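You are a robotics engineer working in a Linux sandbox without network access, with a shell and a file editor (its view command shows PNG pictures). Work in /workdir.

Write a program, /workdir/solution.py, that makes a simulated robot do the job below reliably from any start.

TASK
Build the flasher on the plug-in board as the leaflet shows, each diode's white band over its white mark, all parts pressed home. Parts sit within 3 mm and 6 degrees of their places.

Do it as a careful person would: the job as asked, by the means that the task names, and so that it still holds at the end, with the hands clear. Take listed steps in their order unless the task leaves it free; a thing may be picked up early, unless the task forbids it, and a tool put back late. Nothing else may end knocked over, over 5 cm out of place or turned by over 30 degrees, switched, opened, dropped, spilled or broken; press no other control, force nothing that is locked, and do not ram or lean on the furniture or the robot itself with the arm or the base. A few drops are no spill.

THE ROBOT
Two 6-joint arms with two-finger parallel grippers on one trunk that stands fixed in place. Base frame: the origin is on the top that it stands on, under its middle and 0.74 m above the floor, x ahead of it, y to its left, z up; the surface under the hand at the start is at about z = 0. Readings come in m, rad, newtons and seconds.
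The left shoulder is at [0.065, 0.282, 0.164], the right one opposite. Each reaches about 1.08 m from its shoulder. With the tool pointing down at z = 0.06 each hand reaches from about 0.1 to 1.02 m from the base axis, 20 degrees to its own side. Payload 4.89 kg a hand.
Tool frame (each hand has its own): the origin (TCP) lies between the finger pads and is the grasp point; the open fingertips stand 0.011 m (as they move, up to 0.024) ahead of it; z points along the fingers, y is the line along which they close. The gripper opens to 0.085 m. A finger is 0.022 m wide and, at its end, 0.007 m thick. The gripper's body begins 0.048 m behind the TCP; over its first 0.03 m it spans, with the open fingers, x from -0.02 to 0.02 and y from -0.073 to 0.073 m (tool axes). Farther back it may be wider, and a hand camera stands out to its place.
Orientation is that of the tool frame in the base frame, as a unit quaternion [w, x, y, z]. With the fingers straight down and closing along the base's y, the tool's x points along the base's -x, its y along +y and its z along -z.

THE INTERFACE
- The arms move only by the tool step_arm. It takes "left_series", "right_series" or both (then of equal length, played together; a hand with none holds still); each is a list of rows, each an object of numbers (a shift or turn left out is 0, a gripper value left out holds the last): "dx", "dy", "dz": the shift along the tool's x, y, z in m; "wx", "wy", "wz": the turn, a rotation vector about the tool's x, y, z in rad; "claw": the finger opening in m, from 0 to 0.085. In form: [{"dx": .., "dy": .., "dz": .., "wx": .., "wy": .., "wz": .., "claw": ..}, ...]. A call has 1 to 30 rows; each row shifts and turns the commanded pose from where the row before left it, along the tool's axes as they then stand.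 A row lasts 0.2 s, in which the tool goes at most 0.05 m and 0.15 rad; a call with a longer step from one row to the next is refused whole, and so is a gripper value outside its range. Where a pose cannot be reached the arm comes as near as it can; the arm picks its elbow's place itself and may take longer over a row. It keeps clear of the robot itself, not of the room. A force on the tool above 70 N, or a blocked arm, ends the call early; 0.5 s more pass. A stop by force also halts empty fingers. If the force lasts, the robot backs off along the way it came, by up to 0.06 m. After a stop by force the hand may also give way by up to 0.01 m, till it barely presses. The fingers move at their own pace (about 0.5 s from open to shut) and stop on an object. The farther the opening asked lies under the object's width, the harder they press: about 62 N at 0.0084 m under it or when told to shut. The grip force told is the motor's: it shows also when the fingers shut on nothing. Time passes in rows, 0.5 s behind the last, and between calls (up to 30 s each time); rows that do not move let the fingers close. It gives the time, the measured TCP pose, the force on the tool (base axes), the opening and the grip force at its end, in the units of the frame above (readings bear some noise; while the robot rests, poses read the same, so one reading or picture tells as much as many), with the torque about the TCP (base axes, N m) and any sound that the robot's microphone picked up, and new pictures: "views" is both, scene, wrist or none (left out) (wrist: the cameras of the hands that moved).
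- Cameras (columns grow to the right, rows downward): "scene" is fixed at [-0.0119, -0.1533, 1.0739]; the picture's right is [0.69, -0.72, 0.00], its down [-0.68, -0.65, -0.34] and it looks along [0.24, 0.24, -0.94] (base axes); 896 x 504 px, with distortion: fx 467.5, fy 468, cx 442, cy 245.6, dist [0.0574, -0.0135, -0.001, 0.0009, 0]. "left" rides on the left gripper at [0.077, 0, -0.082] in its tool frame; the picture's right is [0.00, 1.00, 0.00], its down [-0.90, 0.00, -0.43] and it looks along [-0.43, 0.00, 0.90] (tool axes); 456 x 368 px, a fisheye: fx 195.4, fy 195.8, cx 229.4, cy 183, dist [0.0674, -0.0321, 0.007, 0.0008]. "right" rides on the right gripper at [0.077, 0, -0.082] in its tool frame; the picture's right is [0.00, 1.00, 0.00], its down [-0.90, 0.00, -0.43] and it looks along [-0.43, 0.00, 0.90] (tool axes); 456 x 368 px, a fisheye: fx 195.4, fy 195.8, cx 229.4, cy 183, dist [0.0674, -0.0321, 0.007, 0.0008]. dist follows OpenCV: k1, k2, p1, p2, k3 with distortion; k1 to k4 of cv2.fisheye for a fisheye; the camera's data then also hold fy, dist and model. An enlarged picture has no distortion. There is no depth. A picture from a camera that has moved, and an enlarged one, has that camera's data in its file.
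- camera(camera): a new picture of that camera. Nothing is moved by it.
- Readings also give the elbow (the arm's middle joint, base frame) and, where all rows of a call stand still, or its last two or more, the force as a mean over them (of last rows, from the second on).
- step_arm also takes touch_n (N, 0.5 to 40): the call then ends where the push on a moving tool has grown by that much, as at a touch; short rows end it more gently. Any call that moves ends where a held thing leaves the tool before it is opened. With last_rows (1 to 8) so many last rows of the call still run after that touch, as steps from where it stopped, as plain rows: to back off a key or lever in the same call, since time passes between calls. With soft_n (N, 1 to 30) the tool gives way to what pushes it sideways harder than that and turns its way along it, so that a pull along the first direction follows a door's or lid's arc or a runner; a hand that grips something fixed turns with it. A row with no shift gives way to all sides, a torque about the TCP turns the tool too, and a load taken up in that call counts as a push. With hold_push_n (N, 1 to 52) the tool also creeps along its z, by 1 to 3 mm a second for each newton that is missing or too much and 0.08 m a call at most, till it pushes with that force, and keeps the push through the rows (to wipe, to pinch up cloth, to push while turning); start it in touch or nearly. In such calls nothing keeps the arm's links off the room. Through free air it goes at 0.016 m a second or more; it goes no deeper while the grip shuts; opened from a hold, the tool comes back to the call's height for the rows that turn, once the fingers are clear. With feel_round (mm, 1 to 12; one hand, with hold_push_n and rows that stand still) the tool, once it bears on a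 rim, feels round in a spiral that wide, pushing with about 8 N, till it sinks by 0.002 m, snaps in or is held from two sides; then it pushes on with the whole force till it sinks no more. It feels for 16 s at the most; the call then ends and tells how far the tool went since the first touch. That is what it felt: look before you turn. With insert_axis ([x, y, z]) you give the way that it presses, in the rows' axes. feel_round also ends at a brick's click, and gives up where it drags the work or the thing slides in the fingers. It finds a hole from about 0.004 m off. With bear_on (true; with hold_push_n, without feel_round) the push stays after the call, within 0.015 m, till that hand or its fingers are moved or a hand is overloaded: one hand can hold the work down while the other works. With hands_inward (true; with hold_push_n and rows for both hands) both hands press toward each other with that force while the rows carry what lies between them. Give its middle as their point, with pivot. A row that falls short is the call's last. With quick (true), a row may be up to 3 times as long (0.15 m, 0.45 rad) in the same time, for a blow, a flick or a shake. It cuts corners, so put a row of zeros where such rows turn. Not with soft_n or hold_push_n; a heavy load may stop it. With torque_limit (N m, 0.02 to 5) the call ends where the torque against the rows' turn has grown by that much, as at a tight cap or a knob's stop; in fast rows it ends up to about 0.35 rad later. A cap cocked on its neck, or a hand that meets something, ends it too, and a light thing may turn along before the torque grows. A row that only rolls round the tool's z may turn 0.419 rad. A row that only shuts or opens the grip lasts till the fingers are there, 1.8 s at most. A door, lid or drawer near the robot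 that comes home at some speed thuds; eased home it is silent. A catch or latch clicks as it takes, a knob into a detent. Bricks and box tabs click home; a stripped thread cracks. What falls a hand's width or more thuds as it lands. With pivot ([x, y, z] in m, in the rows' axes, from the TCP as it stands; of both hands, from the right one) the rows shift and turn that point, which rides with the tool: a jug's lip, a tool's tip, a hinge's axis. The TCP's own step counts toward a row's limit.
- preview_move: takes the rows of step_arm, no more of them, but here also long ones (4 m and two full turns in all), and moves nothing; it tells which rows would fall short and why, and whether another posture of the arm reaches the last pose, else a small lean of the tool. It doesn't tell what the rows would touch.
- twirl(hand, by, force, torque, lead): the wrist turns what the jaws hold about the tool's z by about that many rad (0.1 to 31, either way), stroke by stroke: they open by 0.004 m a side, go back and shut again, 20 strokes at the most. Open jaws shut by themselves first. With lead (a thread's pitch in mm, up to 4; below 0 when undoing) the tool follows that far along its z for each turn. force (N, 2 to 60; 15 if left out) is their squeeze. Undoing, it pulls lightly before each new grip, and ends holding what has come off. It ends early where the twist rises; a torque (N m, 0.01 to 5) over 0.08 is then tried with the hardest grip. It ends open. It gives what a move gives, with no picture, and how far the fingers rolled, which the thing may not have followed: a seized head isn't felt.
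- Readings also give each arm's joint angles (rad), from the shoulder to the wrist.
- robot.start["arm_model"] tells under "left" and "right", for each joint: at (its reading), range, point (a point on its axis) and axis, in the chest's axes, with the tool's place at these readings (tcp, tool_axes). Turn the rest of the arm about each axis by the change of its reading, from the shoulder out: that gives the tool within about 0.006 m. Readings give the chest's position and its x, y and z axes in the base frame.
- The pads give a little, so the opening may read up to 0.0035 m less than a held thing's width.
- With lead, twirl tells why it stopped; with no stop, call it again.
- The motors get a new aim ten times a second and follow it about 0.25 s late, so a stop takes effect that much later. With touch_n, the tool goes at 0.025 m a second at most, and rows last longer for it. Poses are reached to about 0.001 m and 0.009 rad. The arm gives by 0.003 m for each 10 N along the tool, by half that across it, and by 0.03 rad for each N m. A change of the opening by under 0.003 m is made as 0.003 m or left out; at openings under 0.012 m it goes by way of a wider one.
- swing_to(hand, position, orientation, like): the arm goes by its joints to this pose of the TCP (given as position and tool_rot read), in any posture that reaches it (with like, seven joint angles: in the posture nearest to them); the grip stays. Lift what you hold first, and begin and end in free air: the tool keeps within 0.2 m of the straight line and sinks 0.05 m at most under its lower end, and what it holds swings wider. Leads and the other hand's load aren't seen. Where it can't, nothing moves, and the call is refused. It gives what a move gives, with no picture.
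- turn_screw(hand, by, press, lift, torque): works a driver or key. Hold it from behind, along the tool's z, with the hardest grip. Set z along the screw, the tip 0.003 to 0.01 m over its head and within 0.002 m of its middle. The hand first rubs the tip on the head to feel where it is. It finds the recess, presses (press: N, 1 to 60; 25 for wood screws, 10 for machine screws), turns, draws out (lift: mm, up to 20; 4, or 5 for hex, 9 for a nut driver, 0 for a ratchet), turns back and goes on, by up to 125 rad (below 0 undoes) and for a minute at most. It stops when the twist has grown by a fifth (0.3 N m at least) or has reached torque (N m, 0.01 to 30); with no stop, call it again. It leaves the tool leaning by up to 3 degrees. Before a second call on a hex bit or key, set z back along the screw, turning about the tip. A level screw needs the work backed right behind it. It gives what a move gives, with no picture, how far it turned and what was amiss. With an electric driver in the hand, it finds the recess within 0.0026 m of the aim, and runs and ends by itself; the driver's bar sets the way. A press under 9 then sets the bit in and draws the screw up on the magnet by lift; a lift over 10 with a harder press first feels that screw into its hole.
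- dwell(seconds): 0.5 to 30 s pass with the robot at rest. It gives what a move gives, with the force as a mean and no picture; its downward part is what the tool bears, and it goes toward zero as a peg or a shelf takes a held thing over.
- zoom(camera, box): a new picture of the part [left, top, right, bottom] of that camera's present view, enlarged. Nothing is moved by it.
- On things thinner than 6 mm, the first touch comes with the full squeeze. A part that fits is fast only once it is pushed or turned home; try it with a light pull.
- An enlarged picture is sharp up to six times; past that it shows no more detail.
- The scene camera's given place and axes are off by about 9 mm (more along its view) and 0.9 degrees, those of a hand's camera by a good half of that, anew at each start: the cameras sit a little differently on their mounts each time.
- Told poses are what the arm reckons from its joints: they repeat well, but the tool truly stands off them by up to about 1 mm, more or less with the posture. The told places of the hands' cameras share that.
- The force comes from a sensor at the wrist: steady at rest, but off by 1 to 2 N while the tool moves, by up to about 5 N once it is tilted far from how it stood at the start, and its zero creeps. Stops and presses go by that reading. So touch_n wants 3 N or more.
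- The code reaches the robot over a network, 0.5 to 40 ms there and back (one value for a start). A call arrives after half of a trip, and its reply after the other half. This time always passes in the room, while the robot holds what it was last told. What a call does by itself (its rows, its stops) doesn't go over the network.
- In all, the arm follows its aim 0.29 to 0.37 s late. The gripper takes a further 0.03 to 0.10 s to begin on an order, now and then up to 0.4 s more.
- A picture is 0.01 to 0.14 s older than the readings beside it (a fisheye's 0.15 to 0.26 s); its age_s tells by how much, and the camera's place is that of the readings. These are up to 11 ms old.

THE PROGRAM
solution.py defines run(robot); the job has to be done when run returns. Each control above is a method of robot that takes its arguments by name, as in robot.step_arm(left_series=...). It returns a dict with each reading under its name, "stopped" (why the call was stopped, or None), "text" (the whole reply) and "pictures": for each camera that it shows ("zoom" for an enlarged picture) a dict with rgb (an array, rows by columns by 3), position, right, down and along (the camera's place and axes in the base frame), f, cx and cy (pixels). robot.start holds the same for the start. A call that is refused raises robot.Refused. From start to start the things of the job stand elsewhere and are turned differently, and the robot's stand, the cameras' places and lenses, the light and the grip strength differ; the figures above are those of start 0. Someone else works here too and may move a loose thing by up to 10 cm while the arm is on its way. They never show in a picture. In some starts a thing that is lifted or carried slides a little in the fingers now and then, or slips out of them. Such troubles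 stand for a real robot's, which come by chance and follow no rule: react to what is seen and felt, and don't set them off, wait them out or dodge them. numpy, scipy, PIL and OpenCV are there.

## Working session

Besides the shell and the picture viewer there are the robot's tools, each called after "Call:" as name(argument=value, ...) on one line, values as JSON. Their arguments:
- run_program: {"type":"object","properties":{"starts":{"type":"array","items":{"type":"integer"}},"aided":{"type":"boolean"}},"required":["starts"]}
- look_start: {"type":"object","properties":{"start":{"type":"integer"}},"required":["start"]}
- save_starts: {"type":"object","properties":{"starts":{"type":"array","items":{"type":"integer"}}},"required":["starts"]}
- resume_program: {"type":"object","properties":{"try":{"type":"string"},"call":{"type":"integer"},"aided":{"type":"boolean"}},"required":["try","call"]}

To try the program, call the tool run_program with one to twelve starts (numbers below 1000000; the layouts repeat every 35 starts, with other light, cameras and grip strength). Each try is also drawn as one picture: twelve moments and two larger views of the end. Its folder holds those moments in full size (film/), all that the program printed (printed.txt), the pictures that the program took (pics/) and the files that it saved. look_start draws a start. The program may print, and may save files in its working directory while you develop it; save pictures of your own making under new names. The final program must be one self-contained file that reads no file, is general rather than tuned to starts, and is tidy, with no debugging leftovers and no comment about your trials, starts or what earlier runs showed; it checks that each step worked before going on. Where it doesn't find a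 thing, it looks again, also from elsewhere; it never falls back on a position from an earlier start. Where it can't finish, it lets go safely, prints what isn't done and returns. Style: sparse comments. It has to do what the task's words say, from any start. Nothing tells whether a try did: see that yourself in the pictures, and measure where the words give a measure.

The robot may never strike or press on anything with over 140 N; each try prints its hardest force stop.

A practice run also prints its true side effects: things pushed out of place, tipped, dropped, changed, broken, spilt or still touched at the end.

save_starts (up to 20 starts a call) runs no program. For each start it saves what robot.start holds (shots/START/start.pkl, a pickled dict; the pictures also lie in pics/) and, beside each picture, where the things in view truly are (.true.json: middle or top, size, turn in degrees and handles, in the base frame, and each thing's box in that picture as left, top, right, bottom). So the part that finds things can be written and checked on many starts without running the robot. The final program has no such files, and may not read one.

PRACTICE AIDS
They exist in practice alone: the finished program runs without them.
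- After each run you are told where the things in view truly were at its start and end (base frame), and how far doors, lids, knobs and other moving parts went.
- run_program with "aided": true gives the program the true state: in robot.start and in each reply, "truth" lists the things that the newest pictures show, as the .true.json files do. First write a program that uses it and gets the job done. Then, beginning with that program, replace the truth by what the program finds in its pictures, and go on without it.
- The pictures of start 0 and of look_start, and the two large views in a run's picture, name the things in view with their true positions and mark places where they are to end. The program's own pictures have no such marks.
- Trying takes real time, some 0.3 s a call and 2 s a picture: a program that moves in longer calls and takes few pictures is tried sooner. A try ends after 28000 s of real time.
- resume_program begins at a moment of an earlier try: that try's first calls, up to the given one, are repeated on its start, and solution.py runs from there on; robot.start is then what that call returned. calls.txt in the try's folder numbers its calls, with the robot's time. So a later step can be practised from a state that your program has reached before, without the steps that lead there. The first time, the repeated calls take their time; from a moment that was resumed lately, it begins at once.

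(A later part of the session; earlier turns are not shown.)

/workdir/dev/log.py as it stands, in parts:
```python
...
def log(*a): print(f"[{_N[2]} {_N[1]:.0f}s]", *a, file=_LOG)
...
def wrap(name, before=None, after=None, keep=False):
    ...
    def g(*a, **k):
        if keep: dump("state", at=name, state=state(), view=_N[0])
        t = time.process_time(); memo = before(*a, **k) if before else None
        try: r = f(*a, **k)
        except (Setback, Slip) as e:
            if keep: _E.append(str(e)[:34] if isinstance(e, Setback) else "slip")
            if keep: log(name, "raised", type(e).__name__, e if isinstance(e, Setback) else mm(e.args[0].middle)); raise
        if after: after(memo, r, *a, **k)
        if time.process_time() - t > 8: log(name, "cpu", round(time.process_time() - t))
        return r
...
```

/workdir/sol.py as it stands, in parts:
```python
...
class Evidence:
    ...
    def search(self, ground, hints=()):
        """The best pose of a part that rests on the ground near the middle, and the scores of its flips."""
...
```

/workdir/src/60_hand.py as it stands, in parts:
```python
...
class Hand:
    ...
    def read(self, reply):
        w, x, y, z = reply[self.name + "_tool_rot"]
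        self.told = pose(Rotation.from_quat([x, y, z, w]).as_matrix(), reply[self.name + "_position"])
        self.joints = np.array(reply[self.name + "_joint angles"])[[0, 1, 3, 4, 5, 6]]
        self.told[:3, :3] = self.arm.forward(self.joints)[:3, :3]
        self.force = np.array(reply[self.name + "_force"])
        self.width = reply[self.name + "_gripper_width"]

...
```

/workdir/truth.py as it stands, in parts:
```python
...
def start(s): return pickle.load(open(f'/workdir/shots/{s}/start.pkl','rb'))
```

Call:
run_program(starts=[4,23,18,24])

```text
start 4: the program ran to its end; ended at 299 s after 219 calls; force stops 0; side effects: fl link2 is still touched; picture: runs/017_start4/film.png
truly, at the start (base frame, m): white link plug middle [0.384, 0.714, 0.009], turned 84.0 degrees; beige resistor middle [0.144, 0.53, 0.009], turned 131.0 degrees; red diode middle [0.179, 0.344, 0.009], turned -112.0 degrees; orange capacitor middle [0.498, 0.492, 0.009], turned 134.0 degrees; blue resistor middle [0.416, 0.506, 0.009], turned -87.0 degrees; white link plug middle [0.1, 0.612, 0.009], turned -77.0 degrees; black transistor middle [0.275, 0.767, 0.015], turned 53.0 degrees; orange capacitor middle [0.494, 0.257, 0.009], turned 108.0 degrees; blue resistor middle [0.283, 0.172, 0.009], turned 119.0 degrees; green diode middle [0.236, -0.068, 0.009], turned -52.0 degrees; white link plug middle [0.101, 0.115, 0.009], turned -5.0 degrees; beige resistor middle [0.128, -0.019, 0.009], turned -113.0 degrees; black transistor middle [0.463, 0.185, 0.015], turned -171.0 degrees; parts holder middle [0.33, 0.09, 0.01], turned -90.0 degrees; flasher leaflet middle [0.658, 0.307, 0.133], turned -88.0 degrees; parts case middle [0.135, 1.065, 0.009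], turned -94.0 degrees
truly, at the end (base frame, m): white link plug middle [0.234, 0.292, 0.028], turned -90.0 degrees; beige resistor middle [0.144, 0.53, 0.009], turned 131.0 degrees; red diode middle [0.179, 0.344, 0.009], turned -112.0 degrees; orange capacitor middle [0.498, 0.492, 0.009], turned 134.0 degrees; blue resistor middle [0.416, 0.506, 0.009], turned -87.0 degrees; white link plug middle [0.1, 0.612, 0.009], turned -77.0 degrees; black transistor middle [0.275, 0.767, 0.015], turned 53.0 degrees; orange capacitor middle [0.494, 0.257, 0.009], turned 108.0 degrees; blue resistor middle [0.283, 0.172, 0.009], turned 119.0 degrees; green diode middle [0.236, -0.068, 0.009], turned -52.0 degrees; white link plug middle [0.329, 0.339, 0.146], turned 90.0 degrees; beige resistor middle [0.128, -0.019, 0.009], turned -113.0 degrees; black transistor middle [0.463, 0.185, 0.015], turned -171.0 degrees; parts holder middle [0.33, 0.59, 0.01], turned -90.0 degrees; parts holder middle [0.33, 0.09, 0.01], turned -90.0 degrees; flasher leaflet middle [0.658, 0.307, 0.133], turned -88.0 degrees
^
  File "solution.py", line 1971, in g
    try: r = f(*a, **k)
             ~^^^^^^^^^
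  File "solution.py", line 1885, in carry_on
    if not (wanted and (plug_in(bench, hand, slots) or hand_over(bench, hand, slots))):
                        ~~~~~~~^^^^^^^^^^^^^^^^^^^^
  File "solution.py", line 1789, in plug_in
    if part.moves < 5 and not (inspect(bench, hand) and part.lead > SURE):
                               ~~~~~~~^^^^^^^^^^^^^
  File "solution.py", line 1977, in g
    return r
           ^
UnboundLocalError: cannot access local variable 'r' where it is not associated with a value

seated 1 cpu 64 wall 304 robot 299 {'the right arm found no way': 5}

start 23: the program ran to its end; ended at 469 s after 319 calls; force stops 0; side effects: none; picture: runs/017_start23/film.png
truly, at the start (base frame, m): white link plug middle [0.372, 0.297, 0.009], turned -77.0 degrees; beige resistor middle [0.294, 0.104, 0.016], turned 0.0 degrees; red diode middle [0.105, -0.004, 0.009], turned 5.0 degrees; orange capacitor middle [0.33, 0.101, 0.009], turned 180.0 degrees; blue resistor middle [0.255, 0.331, 0.009], turned 35.0 degrees; white link plug middle [0.398, 0.107, 0.009], turned -90.0 degrees; black transistor middle [0.442, 0.073, 0.015], turned -173.0 degrees; orange capacitor middle [0.117, -0.193, 0.009], turned -82.0 degrees; blue resistor middle [0.051, -0.218, 0.009], turned -89.0 degrees; green diode middle [0.099, -0.103, 0.009], turned -146.0 degrees; white link plug middle [0.441, -0.182, 0.009], turned -74.0 degrees; beige resistor middle [0.355, -0.22, 0.009], turned -26.0 degrees; black transistor middle [0.303, -0.223, 0.016], turned -25.0 degrees; flasher leaflet middle [0.585, -0.062, 0.133], turned -91.0 degrees; parts holder middle [0.28, 0.19, 0.01], turned -90.0 degrees
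truly, at the end (base frame, m): white link plug middle [0.184, -0.012, 0.028], turned -90.0 degrees; beige resistor middle [0.295, 0.105, 0.015], turned 1.0 degrees; red diode middle [0.105, -0.004, 0.009], turned 5.0 degrees; orange capacitor middle [0.332, 0.101, 0.009], turned -180.0 degrees; blue resistor middle [0.255, 0.331, 0.009], turned 35.0 degrees; white link plug middle [0.184, -0.108, 0.028], turned -90.0 degrees; black transistor middle [0.218, 0.046, 0.028], turned -90.0 degrees; orange capacitor middle [0.111, -0.144, 0.009], turned 176.0 degrees; blue resistor middle [0.051, -0.218, 0.009], turned -89.0 degrees; green diode middle [0.099, -0.099, 0.009], turned -139.0 degrees; white link plug middle [0.234, -0.06, 0.028], turned -90.0 degrees; beige resistor middle [0.355, -0.22, 0.009], turned -26.0 degrees; black transistor middle [0.218, -0.154, 0.028], turned -90.0 degrees; parts holder middle [0.28, -0.31, 0.01], turned -90.0 degrees; parts holder middle [0.28, 0.19, 0.01], turned -90.0 degrees; flasher leaflet middle [0.585, -0.062, 0.133], turned -91.0 degrees
truly, parts that move: teal kit box right lid wing turns from 90 (shut) to 0 (open) degrees: 0 at the start, 0 to 0 on the way, 0 at the end; teal kit box right back ear turns from 90 (shut) to 0 (open) degrees: 0 at the start, 0 to 0 on the way, 0 at the end
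ution.py", line 1903, in complete
    carry_on(bench, hand, slots)
    ~~~~~~~~^^^^^^^^^^^^^^^^^^^^
  File "solution.py", line 1971, in g
    try: r = f(*a, **k)
             ~^^^^^^^^^
  File "solution.py", line 1885, in carry_on
    if not (wanted and (plug_in(bench, hand, slots) or hand_over(bench, hand, slots))):
                                                       ~~~~~~~~~^^^^^^^^^^^^^^^^^^^^
  File "solution.py", line 1975, in g
    if after: after(memo, r, *a, **k)
                          ^
UnboundLocalError: cannot access local variable 'r' where it is not associated with a value

seated 5 cpu 29 wall 414 robot 469 {'slip': 1}

start 18: the program ran to its end; ended at 123 s after 145 calls; force stops 0; side effects: none; picture: runs/017_start18/film.png
truly, at the start (base frame, m): white link plug middle [0.189, 0.274, 0.009], turned -123.0 degrees; beige resistor middle [0.109, -0.068, 0.009], turned 105.0 degrees; red diode middle [0.338, 0.349, 0.009], turned -153.0 degrees; orange capacitor middle [0.411, 0.297, 0.009], turned 107.0 degrees; blue resistor middle [0.23, 0.331, 0.009], turned -4.0 degrees; white link plug middle [0.494, 0.148, 0.009], turned -129.0 degrees; black transistor middle [0.145, 0.179, 0.015], turned -77.0 degrees; orange capacitor middle [0.302, -0.225, 0.013], turned -13.0 degrees; blue resistor middle [0.08, -0.207, 0.009], turned 44.0 degrees; green diode middle [0.349, -0.423, 0.009], turned -28.0 degrees; white link plug middle [0.496, -0.112, 0.009], turned 62.0 degrees; beige resistor middle [0.509, -0.258, 0.009], turned 93.0 degrees; black transistor middle [0.347, -0.339, 0.026], turned -88.0 degrees; flasher leaflet middle [0.658, -0.091, 0.133], turned -88.0 degrees; parts holder middle [0.33, 0.19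, 0.01], turned -90.0 degrees; parts holder middle [0.315, -0.309, 0.01], turned -88.0 degrees
truly, at the end (base frame, m): white link plug middle [0.189, 0.274, 0.009], turned -123.0 degrees; beige resistor middle [0.109, -0.068, 0.009], turned 105.0 degrees; red diode middle [0.338, 0.349, 0.009], turned -153.0 degrees; orange capacitor middle [0.411, 0.297, 0.009], turned 107.0 degrees; blue resistor middle [0.23, 0.331, 0.009], turned -4.0 degrees; white link plug middle [0.494, 0.148, 0.009], turned -129.0 degrees; black transistor middle [0.145, 0.179, 0.015], turned -77.0 degrees; orange capacitor middle [0.302, -0.225, 0.013], turned -13.0 degrees; blue resistor middle [0.08, -0.207, 0.009], turned 44.0 degrees; green diode middle [0.349, -0.423, 0.009], turned -28.0 degrees; white link plug middle [0.508, -0.057, 0.009], turned 61.0 degrees; beige resistor middle [0.509, -0.258, 0.009], turned 93.0 degrees; black transistor middle [0.347, -0.339, 0.026], turned -88.0 degrees; flasher leaflet middle [0.658, -0.091, 0.133], turned -88.0 degrees; parts holder middle [0.315, -0.309, 0.01], turned -88.0 degrees; parts holder middle [0.33, 0.19, 0.01], turned -90.0 degrees
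truly, parts that move: teal kit box left lid wing turns from 90 (shut) to 0 (open) degrees: 0 at the start, 0 to 0 on the way, 0 at the end; teal kit box lid turns from 90 (shut) to 0 (open) degrees: 0 at the start, 0 to 0 on the way, 0 at the end; teal kit box lid flap turns from 90 (shut) to 0 (open) degrees: 0 at the start, 0 to 0 on the way, 0 at the end
   ~~~^^^^^^^^^^^^^^^^^^^^^^^^^^^^^^^^^^^^^^^^^
  File "solution.py", line 1917, in <genexpr>
    all(complete(bench, step) for step in STEPS)
        ~~~~~~~~^^^^^^^^^^^^^
  File "solution.py", line 1901, in complete
    fetch(bench, slots)
    ~~~~~^^^^^^^^^^^^^^
  File "solution.py", line 1971, in g
    try: r = f(*a, **k)
             ~^^^^^^^^^
  File "solution.py", line 1873, in fetch
    pick_up(bench, pick)
    ~~~~~~~^^^^^^^^^^^^^
  File "solution.py", line 1977, in g
    return r
           ^
UnboundLocalError: cannot access local variable 'r' where it is not associated with a value

seated 0 cpu 22 wall 128 robot 123 {}

start 24: the program ran to its end; ended at 963 s after 595 calls; force stops 0; side effects: none; picture: runs/017_start24/film.png
truly, at the start (base frame, m): white link plug middle [0.281, 0.203, 0.009], turned 84.0 degrees; beige resistor middle [0.541, 0.292, 0.009], turned -79.0 degrees; red diode middle [0.24, 0.394, 0.009], turned 53.0 degrees; orange capacitor middle [0.196, 0.133, 0.009], turned 0.0 degrees; blue resistor middle [0.499, 0.026, 0.009], turned 122.0 degrees; white link plug middle [0.239, 0.204, 0.009], turned 89.0 degrees; black transistor middle [0.35, 0.199, 0.016], turned -2.0 degrees; orange capacitor middle [0.094, -0.083, 0.009], turned 176.0 degrees; blue resistor middle [0.502, -0.088, 0.009], turned -90.0 degrees; green diode middle [0.384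, -0.126, 0.009], turned -94.0 degrees; white link plug middle [0.185, -0.214, 0.009], turned -128.0 degrees; beige resistor middle [0.469, -0.359, 0.009], turned -76.0 degrees; black transistor middle [0.496, -0.169, 0.015], turned 48.0 degrees; flasher leaflet middle [0.652, 0.01, 0.133], turned -94.0 degrees; parts holder middle [0.33, 0.29, 0.01], turned -90.0 degrees; parts holder middle [0.33, -0.21, 0.01], turned -90.0 degrees
truly, at the end (base frame, m): white link plug middle [0.234, -0.008, 0.028], turned 90.0 degrees; beige resistor middle [0.398, -0.06, 0.029], turned 90.0 degrees; red diode middle [0.348, 0.14, 0.029], turned -90.0 degrees; orange capacitor middle [0.312, -0.022, 0.028], turned 90.0 degrees; blue resistor middle [0.398, 0.075, 0.028], turned -90.0 degrees; white link plug middle [0.284, 0.04, 0.028], turned 90.0 degrees; black transistor middle [0.268, 0.146, 0.028], turned -90.0 degrees; orange capacitor middle [0.312, 0.102, 0.028], turned 90.0 degrees; blue resistor middle [0.398, 0.005, 0.028], turned -90.0 degrees; green diode middle [0.348, -0.06, 0.028], turned -90.0 degrees; white link plug middle [0.234, 0.088, 0.028], turned 90.0 degrees; beige resistor middle [0.398, 0.14, 0.028], turned -90.0 degrees; black transistor middle [0.268, -0.054, 0.028], turned -90.0 degrees; horseshoe core middle [0.43, -0.645, 0.036], turned -86.0 degrees; red coil middle [0.332, -0.67, 0.024], turned -96.0 degrees; thumb nut middle [0.305, -0.58, 0.007], turned -90.0 degrees
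seated 13 cpu 39 wall 780 robot 963 {'slip': 1}
```

```bash
cd /workdir && sed -i 's/else mm(e.args\[0\].middle)); raise/else mm(e.args[0].middle))\n            raise/' dev/log.py && cat > lg.py <<'E'
# lg.py run [from_call to_call] : compact log; without range only unusual lines
import sys,re
L=open(f'/workdir/runs/{sys.argv[1]}/log.txt').read().split('\n')
for l in L:
    m=re.match(r'\[(\d+) (\d+)s\] *(.*)',l)
    if not m: continue
    c,t=int(m[1]),m[3]
    if len(sys.argv)>2:
        if int(sys.argv[2])<=c<=int(sys.argv[3]): print(c,t[:170])
        continue
    if t.startswith('grip'):
        d=re.search(r'd\[(.*?)\] r\[(.*?)\]',t)
        if d and max(map(abs,eval(d[1])))<2.2 and max(map(abs,eval(d[2])))<3.5 and float(t.split(' q ')[1][:4])>.22: continue
    elif t.startswith('PICK'):
        if float(t.split('cost ')[1][:3])<3: continue
    elif t.startswith('confirm') and 'True' in t:
        d=re.search(r'd\[(.*?)\] r\[(.*?)\]',t)
        if max(map(abs,eval(d[1])))<1.5 and max(map(abs,eval(d[2])))<3.5: continue
    elif re.match('HANDOVER|INSPECT|PLUG|pressed True|STOCK|.*cpu|parts 13',t): continue
    print(c,t[:150])
E
python3 lg.py 017_start4 160 220; echo; python3 lg.py 017_start23; echo; python3 lg.py 017_start24
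```

```text
162 parts 13
162 PICK white left y cost 0.6 tilt 0 open 32 [306.4, 88.1, 48.4] up [0. 0. 1.] lead 25
164 confirm white True views [106] d[0.1, 0.1, -0.0] r[0.0, 0.0, 0.1] lead 19 
169 INSPECT
172 grip l view 108 q 0.43 lead 25 d[0.3, -0.3, -1.0] r[-0.0, 0.4, -0.1] at [0.6, 0.3, 18.3] other d[0.0, -0.1, -1.1]
173 PLUG left ('white', -96, -48, 90) sockets [-0.1, 0.1, -0.0] view 109
181 pressed False off [0.1, -0.0, 9.2] on board [-96.1, -47.8, 21.7] F [-0.8 -0.2  2.7]
183 PRESS
189 True
189 PICK white left x cost 1.6 tilt 0 open 52 [100.5, 106.2, 9.0] up [-0.  1.  0.] lead 23
191 confirm white True views [110] d[0.1, 0.0, -0.5] r[0.0, -0.7, 0.0] lead 32 
195 HANDOVER from left
199 grip l view 112 q 0.40 lead 30 d[0.5, -0.4, -0.8] r[-2.8, -0.2, -0.0] at [0.5, 0.5, 16.7] other d[0.7, -0.3, 0.1]
206 grip r view 114 q 0.42 lead 29 d[-0.8, -0.4, 0.5] r[0.0, -0.6, 0.1] at [0.6, -0.4, 17.9] other d[0.4, -0.6, -1.2]
209 INSPECT
209 route 1.0 failed 2.0
209 route 1.0 failed 1.6
209 route 1.0 failed 1.5
209 route 1.0 failed 1.3
209 route 1.0 failed 2.2
209 route 1.0 failed 2.4
209 route 1.0 failed 2.2
209 route 1.0 failed 1.6
209 route 1.0 failed 1.6
219 inspect cpu 17
219 Traceback (most recent call last):

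207 grip r view 127 q 0.25 lead 43 d[0.9, -2.9, 2.9] r[2.4, 0.2, 0.0] at [2.2, -0.8, 13.5] other d[0.2, -1.0, -1.3]
213 step_arm {'right_series': 5, 'hold_push_n': 12, 'feel_round': 4, 'insert_axis': 3} stopped in row 5 (right hand): it sank and bears again, or is held 
238 step_arm {'right_series': 21} stopped in row 17 (right hand): the held thing left the tool; the commanded pose is now the measured one []
238 carry_on raised Slip [228.3, 40.1, 88.1]
238 REFRESH [228.3, 40.1, 88.1] 0.16
279 PICK black right x cost 4.9 tilt 15 open 43 [311.0, -225.9, 15.0] up [ 0. -1. -0.] lead 24
319 step_arm {'left_series': 21} stopped in row 7 (left hand): the held thing left the tool; the commanded pose is now the measured one ['heard: thud']
319 Traceback (most recent call last):

160 PICK white left rough cost 7.1 tilt 0 open 55 [245.9, 203.6, 9.0] up [-0.  1. -0.] lead 5
167 LAY left
172 REFRESH [404.5, 289.8, 28.6] 0.07
178 confirm white False views [117, 116, 118] d[0.0, 0.0, 0.0] r[0.0, 0.0, 0.0] lead 20 [404.5, 289.8, 28.6]
188 grip l view 121 q 0.52 lead 32 d[0.5, -3.3, -1.7] r[-0.3, -0.1, -0.1] at [1.1, 0.5, 19.6] other d[-0.5, 0.3, 0.0]
200 grip r view 125 q 0.28 lead 26 d[-0.4, -0.5, -5.6] r[-0.0, -0.4, 0.2] at [1.1, -0.4, 23.5] other d[0.2, -0.3, 0.1]
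238 step_arm {'right_series': 5, 'hold_push_n': 12, 'feel_round': 4, 'insert_axis': 3} stopped in row 5 (right hand): it sank and bears again, or is held 
260 step_arm {'left_series': 16} stopped in row 9 (left hand): the held thing left the tool; the commanded pose is now the measured one []
260 carry_on raised Slip [352.5, -45.2, 76.7]
260 REFRESH [352.5, -45.2, 76.7] 0.16
297 PICK black left z cost 4.1 tilt 0 open 55 [356.6, 197.9, 15.0] up [-0. -1. -0.] lead 21
303 no way
303 LAY left
397 grip r view 174 q 0.48 lead 27 d[0.2, -3.9, -3.6] r[1.1, 0.3, -0.1] at [-2.1, 0.4, 19.5] other d[1.1, 0.1, -0.1]
403 step_arm {'right_series': 5, 'hold_push_n': 12, 'feel_round': 4, 'insert_axis': 3} None []
```

```bash
cd /workdir && python3 lg.py 017_start4 130 162; grep -E "^(17[4-9]|18[0-9]|20[7-9]|21[0-9]) " runs/017_start4/follow.txt | cut -c1-150; grep -E "^(21[0-5]) " runs/017_start23/follow.txt; grep -E "^(23[5-9]|40[0-6]) " runs/017_start24/follow.txt
```

```text
135 grip r view 102 q 0.40 lead 29 d[0.7, 0.6, 0.6] r[0.1, 0.4, 0.1] at [0.9, -0.6, 17.2] other d[-0.1, 0.4, -0.9]
135 route 1.0 failed 1.8
137 route 1.0 failed 1.2
138 route 1.0 failed 1.3
138 route 1.0 failed 0.9
139 carry_on raised Setback the right arm found no way
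139 route 1.0 failed 1.7
140 route 1.0 failed 1.4
141 route 1.0 failed 1.2
141 route 1.0 failed 0.9
142 carry_on raised Setback the right arm found no way
142 route 1.0 failed 1.6
143 route 1.0 failed 1.4
144 route 1.0 failed 0.9
144 route 1.0 failed 0.8
145 carry_on raised Setback the right arm found no way
145 route 1.0 failed 1.2
146 route 1.0 failed 1.2
147 route 1.0 failed 1.1
147 route 1.0 failed 1.1
148 carry_on raised Setback the right arm found no way
148 route 1.0 failed 1.3
149 route 1.0 failed 1.3
150 route 1.0 failed 1.3
150 route 1.0 failed 1.0
151 carry_on raised Setback the right arm found no way
151 LAY right
156 REFRESH [305.1, 89.2, 48.5] 0.07
162 parts 13
162 PICK white left y cost 0.6 tilt 0 open 32 [306.4, 88.1, 48.4] up [0. 0. 1.] lead 25
174 213.3 l plug_in 4  [233.7, 291.1, 79.2] miss [-0.4, 0.3, 0.2] 0.24 F [0.6, 0.0, 0.2] w 18.0
175 214.4 l plug_in 2  [234.0, 291.0, 73.2] miss [-0.1, 0.2, 0.2] 0.24 F [0.5, 0.3, -0.5] w 18.0
176 215.9 l plug_in 5 {'touch_n': 7} [234.0, 290.9, 62.2] miss [-0.1, 0.1, 4.2] 0.26 F [1.2, -0.2, -4.2] w 18.0
177 216.9 l press 6  [234.1, 290.9, 62.2] miss [0.1, -0.0, 16.2] 0.21 F [-1.1, 0.1, 2.5] w 18.0
178 217.7 l press 7  [234.1, 290.9, 62.2] miss [0.1, -0.0, 22.2] 0.21 F [-0.7, -0.1, 2.6] w 18.0
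179 218.6 l press 8  [234.1, 290.9, 62.2] miss [0.0, -0.0, 27.2] 0.21 F [-0.5, 0.0, 2.5] w 18.0
180 219.4 l press 9  [234.1, 290.9, 62.2] miss [0.0, -0.0, 30.2] 0.21 F [-0.4, -0.2, 2.5] w 18.0
181 220.4 l press 2  [234.1, 290.9, 62.2] miss [0.0, 0.0, -0.0] 0.0 F [-0.8, -0.2, 2.7] w 18.0
183 223.1 l open_and_leave 5  [233.7, 291.0, 111.5] miss [-0.2, 0.1, -1.5] 0.11 F [0.2, 0.0, -0.7] w 29.6
184 224.5 l go 4  [233.9, 291.4, 130.4] miss [-0.5, -0.1, -0.8] 0.25 F [0.0, -0.5, -0.2] w 0.0
185 225.7 l press_home 3  [234.6, 291.7, 91.3] miss [0.1, 0.2, 0.1] 0.32 F [0.0, -0.1, 0.0] w 0.0
186 227.4 l press_home 7 {'touch_n': 5} [235.2, 291.8, 78.5] miss [0.7, 0.3, 10.3] 0.32 F [0.4, -0.5, -0.2] w 0.0
187 229.1 l press 5  [235.8, 290.9, 71.9] miss [1.3, -0.6, 7.7] 0.2 F [-2.0, 2.4, 21.6] w 0.0
188 230.1 l press 2  [235.1, 290.6, 72.2] miss [-0.7, -0.3, 0.3] 0.21 F [-0.3, -0.1, 0.5] w 0.0
189 231.5 l press_home 4  [234.0, 291.0, 130.8] miss [-0.4, -0.5, -0.4] 0.31 F [0.2, -0.4, -0.6] w 0.0
208 266.4 l make_way 31  [-125.4, 773.1, 420.3] miss [1.9, 0.2, -0.1] 0.29 F [0.4, -0.3, -1.1] w 50.4
209 271.4 r go 22  [283.7, 339.6, 112.2] miss [0.1, -0.3, -0.4] 0.15 F [0.4, -0.1, 0.3] w 18.0
210 289.6 r go 5  [329.7, 339.3, 172.1] miss [-0.3, 0.3, -0.1] 0.25 F [0.8, -0.7, 0.0] w 18.0
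211 292.7 l go 22  [276.2, 727.9, 267.2] miss [-129.5, 299.6, 65.1] 46.0 F [0.7, 0.5, -5.0] w 50.4
212 293.5 l go 11  [276.2, 727.9, 267.2] miss [-129.5, 299.6, 65.1] 46.03 F [0.6, 0.5, -4.8] w 50.4
213 294.4 l go 11  [276.2, 727.9, 267.2] miss [-129.5, 299.6, 65.1] 46.03 F [0.7, 0.5, -4.6] w 50.4
214 295.2 l go 11  [276.2, 727.9, 267.2] miss [-64.8, 278.5, 135.9] 46.55 F [0.8, 0.8, -5.0] w 50.4
215 296.0 l go 11  [276.2, 727.9, 267.2] miss [-64.8, 278.5, 135.9] 46.55 F [0.6, 0.6, -4.8] w 50.4
216 296.9 l go 11  [276.2, 727.9, 267.2] miss [-64.8, 278.5, 135.9] 46.55 F [0.8, 0.7, -5.1] w 50.4
217 297.7 l go 12  [276.2, 727.9, 267.2] miss [-89.4, 286.2, 147.8] 61.28 F [1.0, 0.4, -5.0] w 50.4
218 298.5 l go 12  [276.2, 727.9, 267.2] miss [-89.4, 286.2, 147.8] 61.28 F [0.8, 0.6, -4.7] w 50.4
219 299.3 l go 12  [276.2, 727.9, 267.2] miss [-89.4, 286.2, 147.8] 61.28 F [0.9, 0.9, -4.8] w 50.4
210 248.8 r plug_in 2  [182.3, -109.4, 67.8] miss [-0.4, -0.4, 0.1] 0.16 F [-0.5, 0.3, -0.9] w 38.2
211 250.0 r plug_in 5 {'touch_n': 7} [182.8, -108.7, 64.5] miss [0.1, 0.3, 11.8] 0.21 F [-0.1, -0.2, 0.1] w 38.2
212 251.2 r plug_in 2  [184.0, -108.5, 61.2] miss [1.2, 0.2, 1.7] 0.39 F [2.6, 0.7, 4.5] w 38.2
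214 256.7 r press 5  [184.7, -107.7, 50.1] miss [-0.2, 0.3, 9.4] 0.17 F [-6.9, -5.2, 29.8] w 38.2
215 257.8 r press 2  [184.6, -107.7, 50.1] miss [-0.1, -0.0, 0.0] 0.0 F [-1.2, 0.9, 0.8] w 38.2
235 303.7 r plug_in 2  [235.1, -7.9, 70.7] miss [-0.3, -0.1, -0.0] 0.12 F [-0.2, 0.2, 0.4] w 38.0
236 304.9 r plug_in 5 {'touch_n': 7} [235.0, -7.9, 66.6] miss [-0.4, -0.1, 10.9] 0.12 F [-0.4, 0.0, 1.2] w 38.0
237 306.0 r plug_in 2  [235.2, -7.8, 66.5] miss [0.2, 0.1, 4.9] 0.36 F [-3.0, 0.6, 14.2] w 38.0
239 311.5 r press 5  [235.5, -8.2, 51.8] miss [0.2, 0.2, 8.1] 0.37 F [-4.9, -3.5, 23.0] w 38.0
400 612.0 r plug_in 2  [309.9, -22.4, 73.9] miss [-0.4, 0.2, 0.3] 0.35 F [-2.1, -0.2, 0.5] w 38.0
401 613.2 r plug_in 5 {'touch_n': 7} [309.8, -22.1, 69.1] miss [-0.5, 0.5, 10.5] 0.58 F [-0.2, 1.0, -4.8] w 38.0
402 614.2 r plug_in 2  [309.8, -21.9, 68.4] miss [-0.0, 0.2, 4.3] 0.43 F [-5.5, -0.9, 5.3] w 38.0
404 633.3 r press 6  [309.1, -22.4, 59.0] miss [0.1, 1.3, 12.4] 1.34 F [-4.1, -9.8, 41.0] w 38.9
405 634.5 r press 3  [309.1, -22.3, 59.0] miss [-0.0, 0.1, -0.0] 0.76 F [4.1, -7.8, 10.0] w 38.9
```

```bash
cd /workdir && cat > dev/exp.py <<'E'
def run(robot):
    print(robot.start["text"][:700])
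    print(robot.start["left_joint angles"], robot.start["right_joint angles"])
    r = robot.preview_move(left_series=[{"dz": 0.004}] * 8)
    print(r.keys()); print(r["text"][:900])
    r = robot.step_arm(left_series=[{"dz": 0.004}] * 3)
    print(r["text"][:600])
E
cp dev/exp.py solution.py
```

```text
(no output)
```

Call:
resume_program(try="017_start4", call=176)

```text
start 4: the program ran to its end; ended at 217 s after 2 calls; force stops 0; side effects: fl link0 is still touched; picture: runs/018_start4/film.png
truly, at the start (base frame, m): white link plug middle [0.384, 0.714, 0.009], turned 84.0 degrees; beige resistor middle [0.144, 0.53, 0.009], turned 131.0 degrees; red diode middle [0.179, 0.344, 0.009], turned -112.0 degrees; orange capacitor middle [0.498, 0.492, 0.009], turned 134.0 degrees; blue resistor middle [0.416, 0.506, 0.009], turned -87.0 degrees; white link plug middle [0.1, 0.612, 0.009], turned -77.0 degrees; black transistor middle [0.275, 0.767, 0.015], turned 53.0 degrees; orange capacitor middle [0.494, 0.257, 0.009], turned 108.0 degrees; blue resistor middle [0.283, 0.172, 0.009], turned 119.0 degrees; green diode middle [0.236, -0.068, 0.009], turned -52.0 degrees; white link plug middle [0.101, 0.115, 0.009], turned -5.0 degrees; beige resistor middle [0.128, -0.019, 0.009], turned -113.0 degrees; black transistor middle [0.463, 0.185, 0.015], turned -171.0 degrees; parts holder middle [0.33, 0.09, 0.01], turned -90.0 degrees; flasher leaflet middle [0.658, 0.307, 0.133], turned -88.0 degrees; parts case middle [0.135, 1.065, 0.009], turned -94.0 degrees
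truly, at the end (base frame, m): white link plug middle [0.234, 0.292, 0.036], turned -90.0 degrees; beige resistor middle [0.144, 0.53, 0.009], turned 131.0 degrees; red diode middle [0.179, 0.344, 0.009], turned -112.0 degrees; orange capacitor middle [0.498, 0.492, 0.009], turned 134.0 degrees; blue resistor middle [0.416, 0.506, 0.009], turned -87.0 degrees; white link plug middle [0.1, 0.612, 0.009], turned -77.0 degrees; black transistor middle [0.275, 0.767, 0.015], turned 53.0 degrees; orange capacitor middle [0.494, 0.257, 0.009], turned 108.0 degrees; blue resistor middle [0.283, 0.172, 0.009], turned 119.0 degrees; green diode middle [0.236, -0.068, 0.009], turned -52.0 degrees; white link plug middle [0.101, 0.115, 0.009], turned -5.0 degrees; beige resistor middle [0.128, -0.019, 0.009], turned -113.0 degrees; black transistor middle [0.463, 0.185, 0.015], turned -171.0 degrees; parts holder middle [0.33, 0.09, 0.01], turned -90.0 degrees; parts holder middle [0.33, 0.59, 0.01], turned -90.0 degrees; flasher leaflet middle [0.658, 0.307, 0.133], turned -88.0 degrees
time_s: 215.9
left_position: [0.234, 0.2911, 0.0624]
left_tool_rot: [0.0, 0.707, 0.707, 0.005]
left_force: [1.2, -0.2, -4.2]
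left_wrist_torque: [-0.01, 0.08, 0.02]
left_gripper_width: 0.018
left_gripper_force: 56.5
left_joint angles: [-0.017, -0.71, 0.0, 2.765, 2.061, 1.578, -1.588]
left_elbow: [-0.2171, 0.4078, 0.4862]
right_position: [0.3849, 0.1233, 0.1235]
right_tool_rot: [-0.566, 0.669, 0.373, -0.305]
right_force: [0.2, 2.8, 2.2]
right_wrist_torque: [-0.26, -0.24, 0.42]
right_gripper_width: 0.0296
right_gripper_force: 0.0
right_joint angles: [0.468, 0.763, 0.0, 1.377, 0.899, 0.562, 1.838]
right_elbow: [0.3191, -0.282, 0.4709]
left joints allow a turn about the tool's z of: [1.396, -1.04
[-0.017, -0.71, 0.0, 2.765, 2.061, 1.578, -1.588] [0.468, 0.763, 0.0, 1.377, 0.899, 0.562, 1.838]
dict_keys(['stopped', 'text', 'left hand would fall short', 'pictures'])
left hand would fall short: row 2, 3, 4, 5, 6, 7, 8 (row 2: the arm would meet the robot's body; short by 0.004 m and 0.0 rad; no clear posture reaches the last pose from here; it does with the tool turned by [0.0, 0.262, 0.0] rad about the base axes)
time_s: 216.9
left_position: [0.2341, 0.2911, 0.062]
left_tool_rot: [-0.001, 0.707, 0.707, 0.005]
left_force: [-1.0, -0.1, 4.7]
left_wrist_torque: [-0.01, 0.25, 0.02]
left_gripper_width: 0.018
left_gripper_force: 56.6
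left_joint angles: [-0.017, -0.705, 0.0, 2.765, 2.063, 1.58, -1.588]
left_elbow: [-0.215, 0.4079, 0.4879]
left hand out of reach, approached as far as the arm can: row 2 (row 2: the arm would meet the robot's body; short by 0.004 m and 0.0 rad)
right_position: [0.3848, 0.1233, 0.1235]
right_tool_rot: [-0.566, 0.669, 0.373, -0.305]
right_force: [0.1, 2.6, 2.4]
right_wrist_torque:
```

Call:
resume_program(try="017_start4", call=211)

```text
start 4: the program ran to its end; ended at 294 s after 2 calls; force stops 0; side effects: fl link2 is still touched; picture: runs/019_start4/film.png
truly, at the start (base frame, m): white link plug middle [0.384, 0.714, 0.009], turned 84.0 degrees; beige resistor middle [0.144, 0.53, 0.009], turned 131.0 degrees; red diode middle [0.179, 0.344, 0.009], turned -112.0 degrees; orange capacitor middle [0.498, 0.492, 0.009], turned 134.0 degrees; blue resistor middle [0.416, 0.506, 0.009], turned -87.0 degrees; white link plug middle [0.1, 0.612, 0.009], turned -77.0 degrees; black transistor middle [0.275, 0.767, 0.015], turned 53.0 degrees; orange capacitor middle [0.494, 0.257, 0.009], turned 108.0 degrees; blue resistor middle [0.283, 0.172, 0.009], turned 119.0 degrees; green diode middle [0.236, -0.068, 0.009], turned -52.0 degrees; white link plug middle [0.101, 0.115, 0.009], turned -5.0 degrees; beige resistor middle [0.128, -0.019, 0.009], turned -113.0 degrees; black transistor middle [0.463, 0.185, 0.015], turned -171.0 degrees; parts holder middle [0.33, 0.09, 0.01], turned -90.0 degrees; flasher leaflet middle [0.658, 0.307, 0.133], turned -88.0 degrees; parts case middle [0.135, 1.065, 0.009], turned -94.0 degrees
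truly, at the end (base frame, m): white link plug middle [0.234, 0.292, 0.028], turned -90.0 degrees; beige resistor middle [0.144, 0.53, 0.009], turned 131.0 degrees; red diode middle [0.179, 0.344, 0.009], turned -112.0 degrees; orange capacitor middle [0.498, 0.492, 0.009], turned 134.0 degrees; blue resistor middle [0.416, 0.506, 0.009], turned -87.0 degrees; white link plug middle [0.1, 0.612, 0.009], turned -77.0 degrees; black transistor middle [0.275, 0.767, 0.015], turned 53.0 degrees; orange capacitor middle [0.494, 0.257, 0.009], turned 108.0 degrees; blue resistor middle [0.283, 0.172, 0.009], turned 119.0 degrees; green diode middle [0.236, -0.068, 0.009], turned -52.0 degrees; white link plug middle [0.329, 0.339, 0.146], turned 90.0 degrees; beige resistor middle [0.128, -0.019, 0.009], turned -113.0 degrees; black transistor middle [0.463, 0.185, 0.015], turned -171.0 degrees; parts holder middle [0.33, 0.59, 0.01], turned -90.0 degrees; parts holder middle [0.33, 0.09, 0.01], turned -90.0 degrees; flasher leaflet middle [0.658, 0.307, 0.133], turned -88.0 degrees
time_s: 292.7
left_position: [0.2764, 0.7279, 0.2669]
left_tool_rot: [0.273, 0.87, -0.373, 0.168]
left_force: [0.7, 0.5, -5.0]
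left_wrist_torque: [-0.5, 0.06, -0.12]
left_gripper_width: 0.0504
left_gripper_force: 0.1
left_joint angles: [-1.44, 0.021, 0.0, 1.73, 1.115, 1.403, 0.836]
left_elbow: [0.0679, 0.4278, 0.5892]
left hand out of reach, approached as far as the arm can: row 11 (row 11: the arm would meet the other arm; short by 0.021 m and 0.035 rad)
right_position: [0.3299, 0.339, 0.1719]
right_tool_rot: [-0.001, -0.707, 0.707, -0.001]
right_force: [0.5, -0.4, -0.1]
right_wrist_torque: [0.04, 0.08, -0.02]
right_gripper_width: 0.018
right_gripper_force: 56.8
right_joint angles: [1.063, 
[-1.44, 0.021, 0.0, 1.73, 1.115, 1.403, 0.836] [1.063, 0.803, 0.0, 0.883, 1.682, 1.573, -0.508]
dict_keys(['stopped', 'text', 'left hand would fall short', 'pictures'])
left hand would fall short: row 2, 3, 4, 5, 6, 7, 8 (row 2: the arm would meet the other arm; short by 0.004 m and 0.0 rad; another posture of the arm reaches the last pose)
time_s: 293.7
left_position: [0.2763, 0.7266, 0.2652]
left_tool_rot: [0.274, 0.87, -0.373, 0.169]
left_force: [0.9, 0.4, -4.4]
left_wrist_torque: [-0.43, 0.11, -0.14]
left_gripper_width: 0.0504
left_gripper_force: 0.0
left_joint angles: [-1.44, 0.019, 0.0, 1.738, 1.122, 1.401, 0.836]
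left_elbow: [0.068, 0.4269, 0.5889]
left hand out of reach, approached as far as the arm can: row 2 (row 2: the arm would meet the other arm; short by 0.004 m and 0.0 rad)
right_position: [0.3297, 0.3393, 0.1719]
right_tool_rot: [-0.001, -0.707, 0.707, -0.001]
right_force: [0.4, -0.4, -0.2]
right_wrist_torque: [0.
```

```bash
cd /workdir; wc -l src/*.py; cat build.py
```

```text
   55 src/10_head.py
  210 src/20_geom.py
  145 src/30_arm.py
  143 src/40_view.py
  321 src/50_fit.py
  182 src/60_hand.py
  146 src/70_bench.py
   94 src/75_survey.py
   36 src/76_find.py
  120 src/78_check.py
  169 src/80_holds.py
  234 src/85_work.py
   64 src/90_run.py
 1919 total
import sys,glob
# build.py [dev files...]: concatenates src/*.py (+ dev files) into solution.py
s=''.join(open(f).read() for f in sorted(glob.glob('/workdir/src/*.py')))
open('/workdir/sol.py','w').write(s)
if len(sys.argv)>1 and sys.argv[1]=='-n': sys.exit()
for f in sys.argv[1:]: s+='\n\n'+open('/workdir/dev/'+f+'.py').read()
open('/workdir/solution.py','w').write(s.rstrip()+'\n')
```

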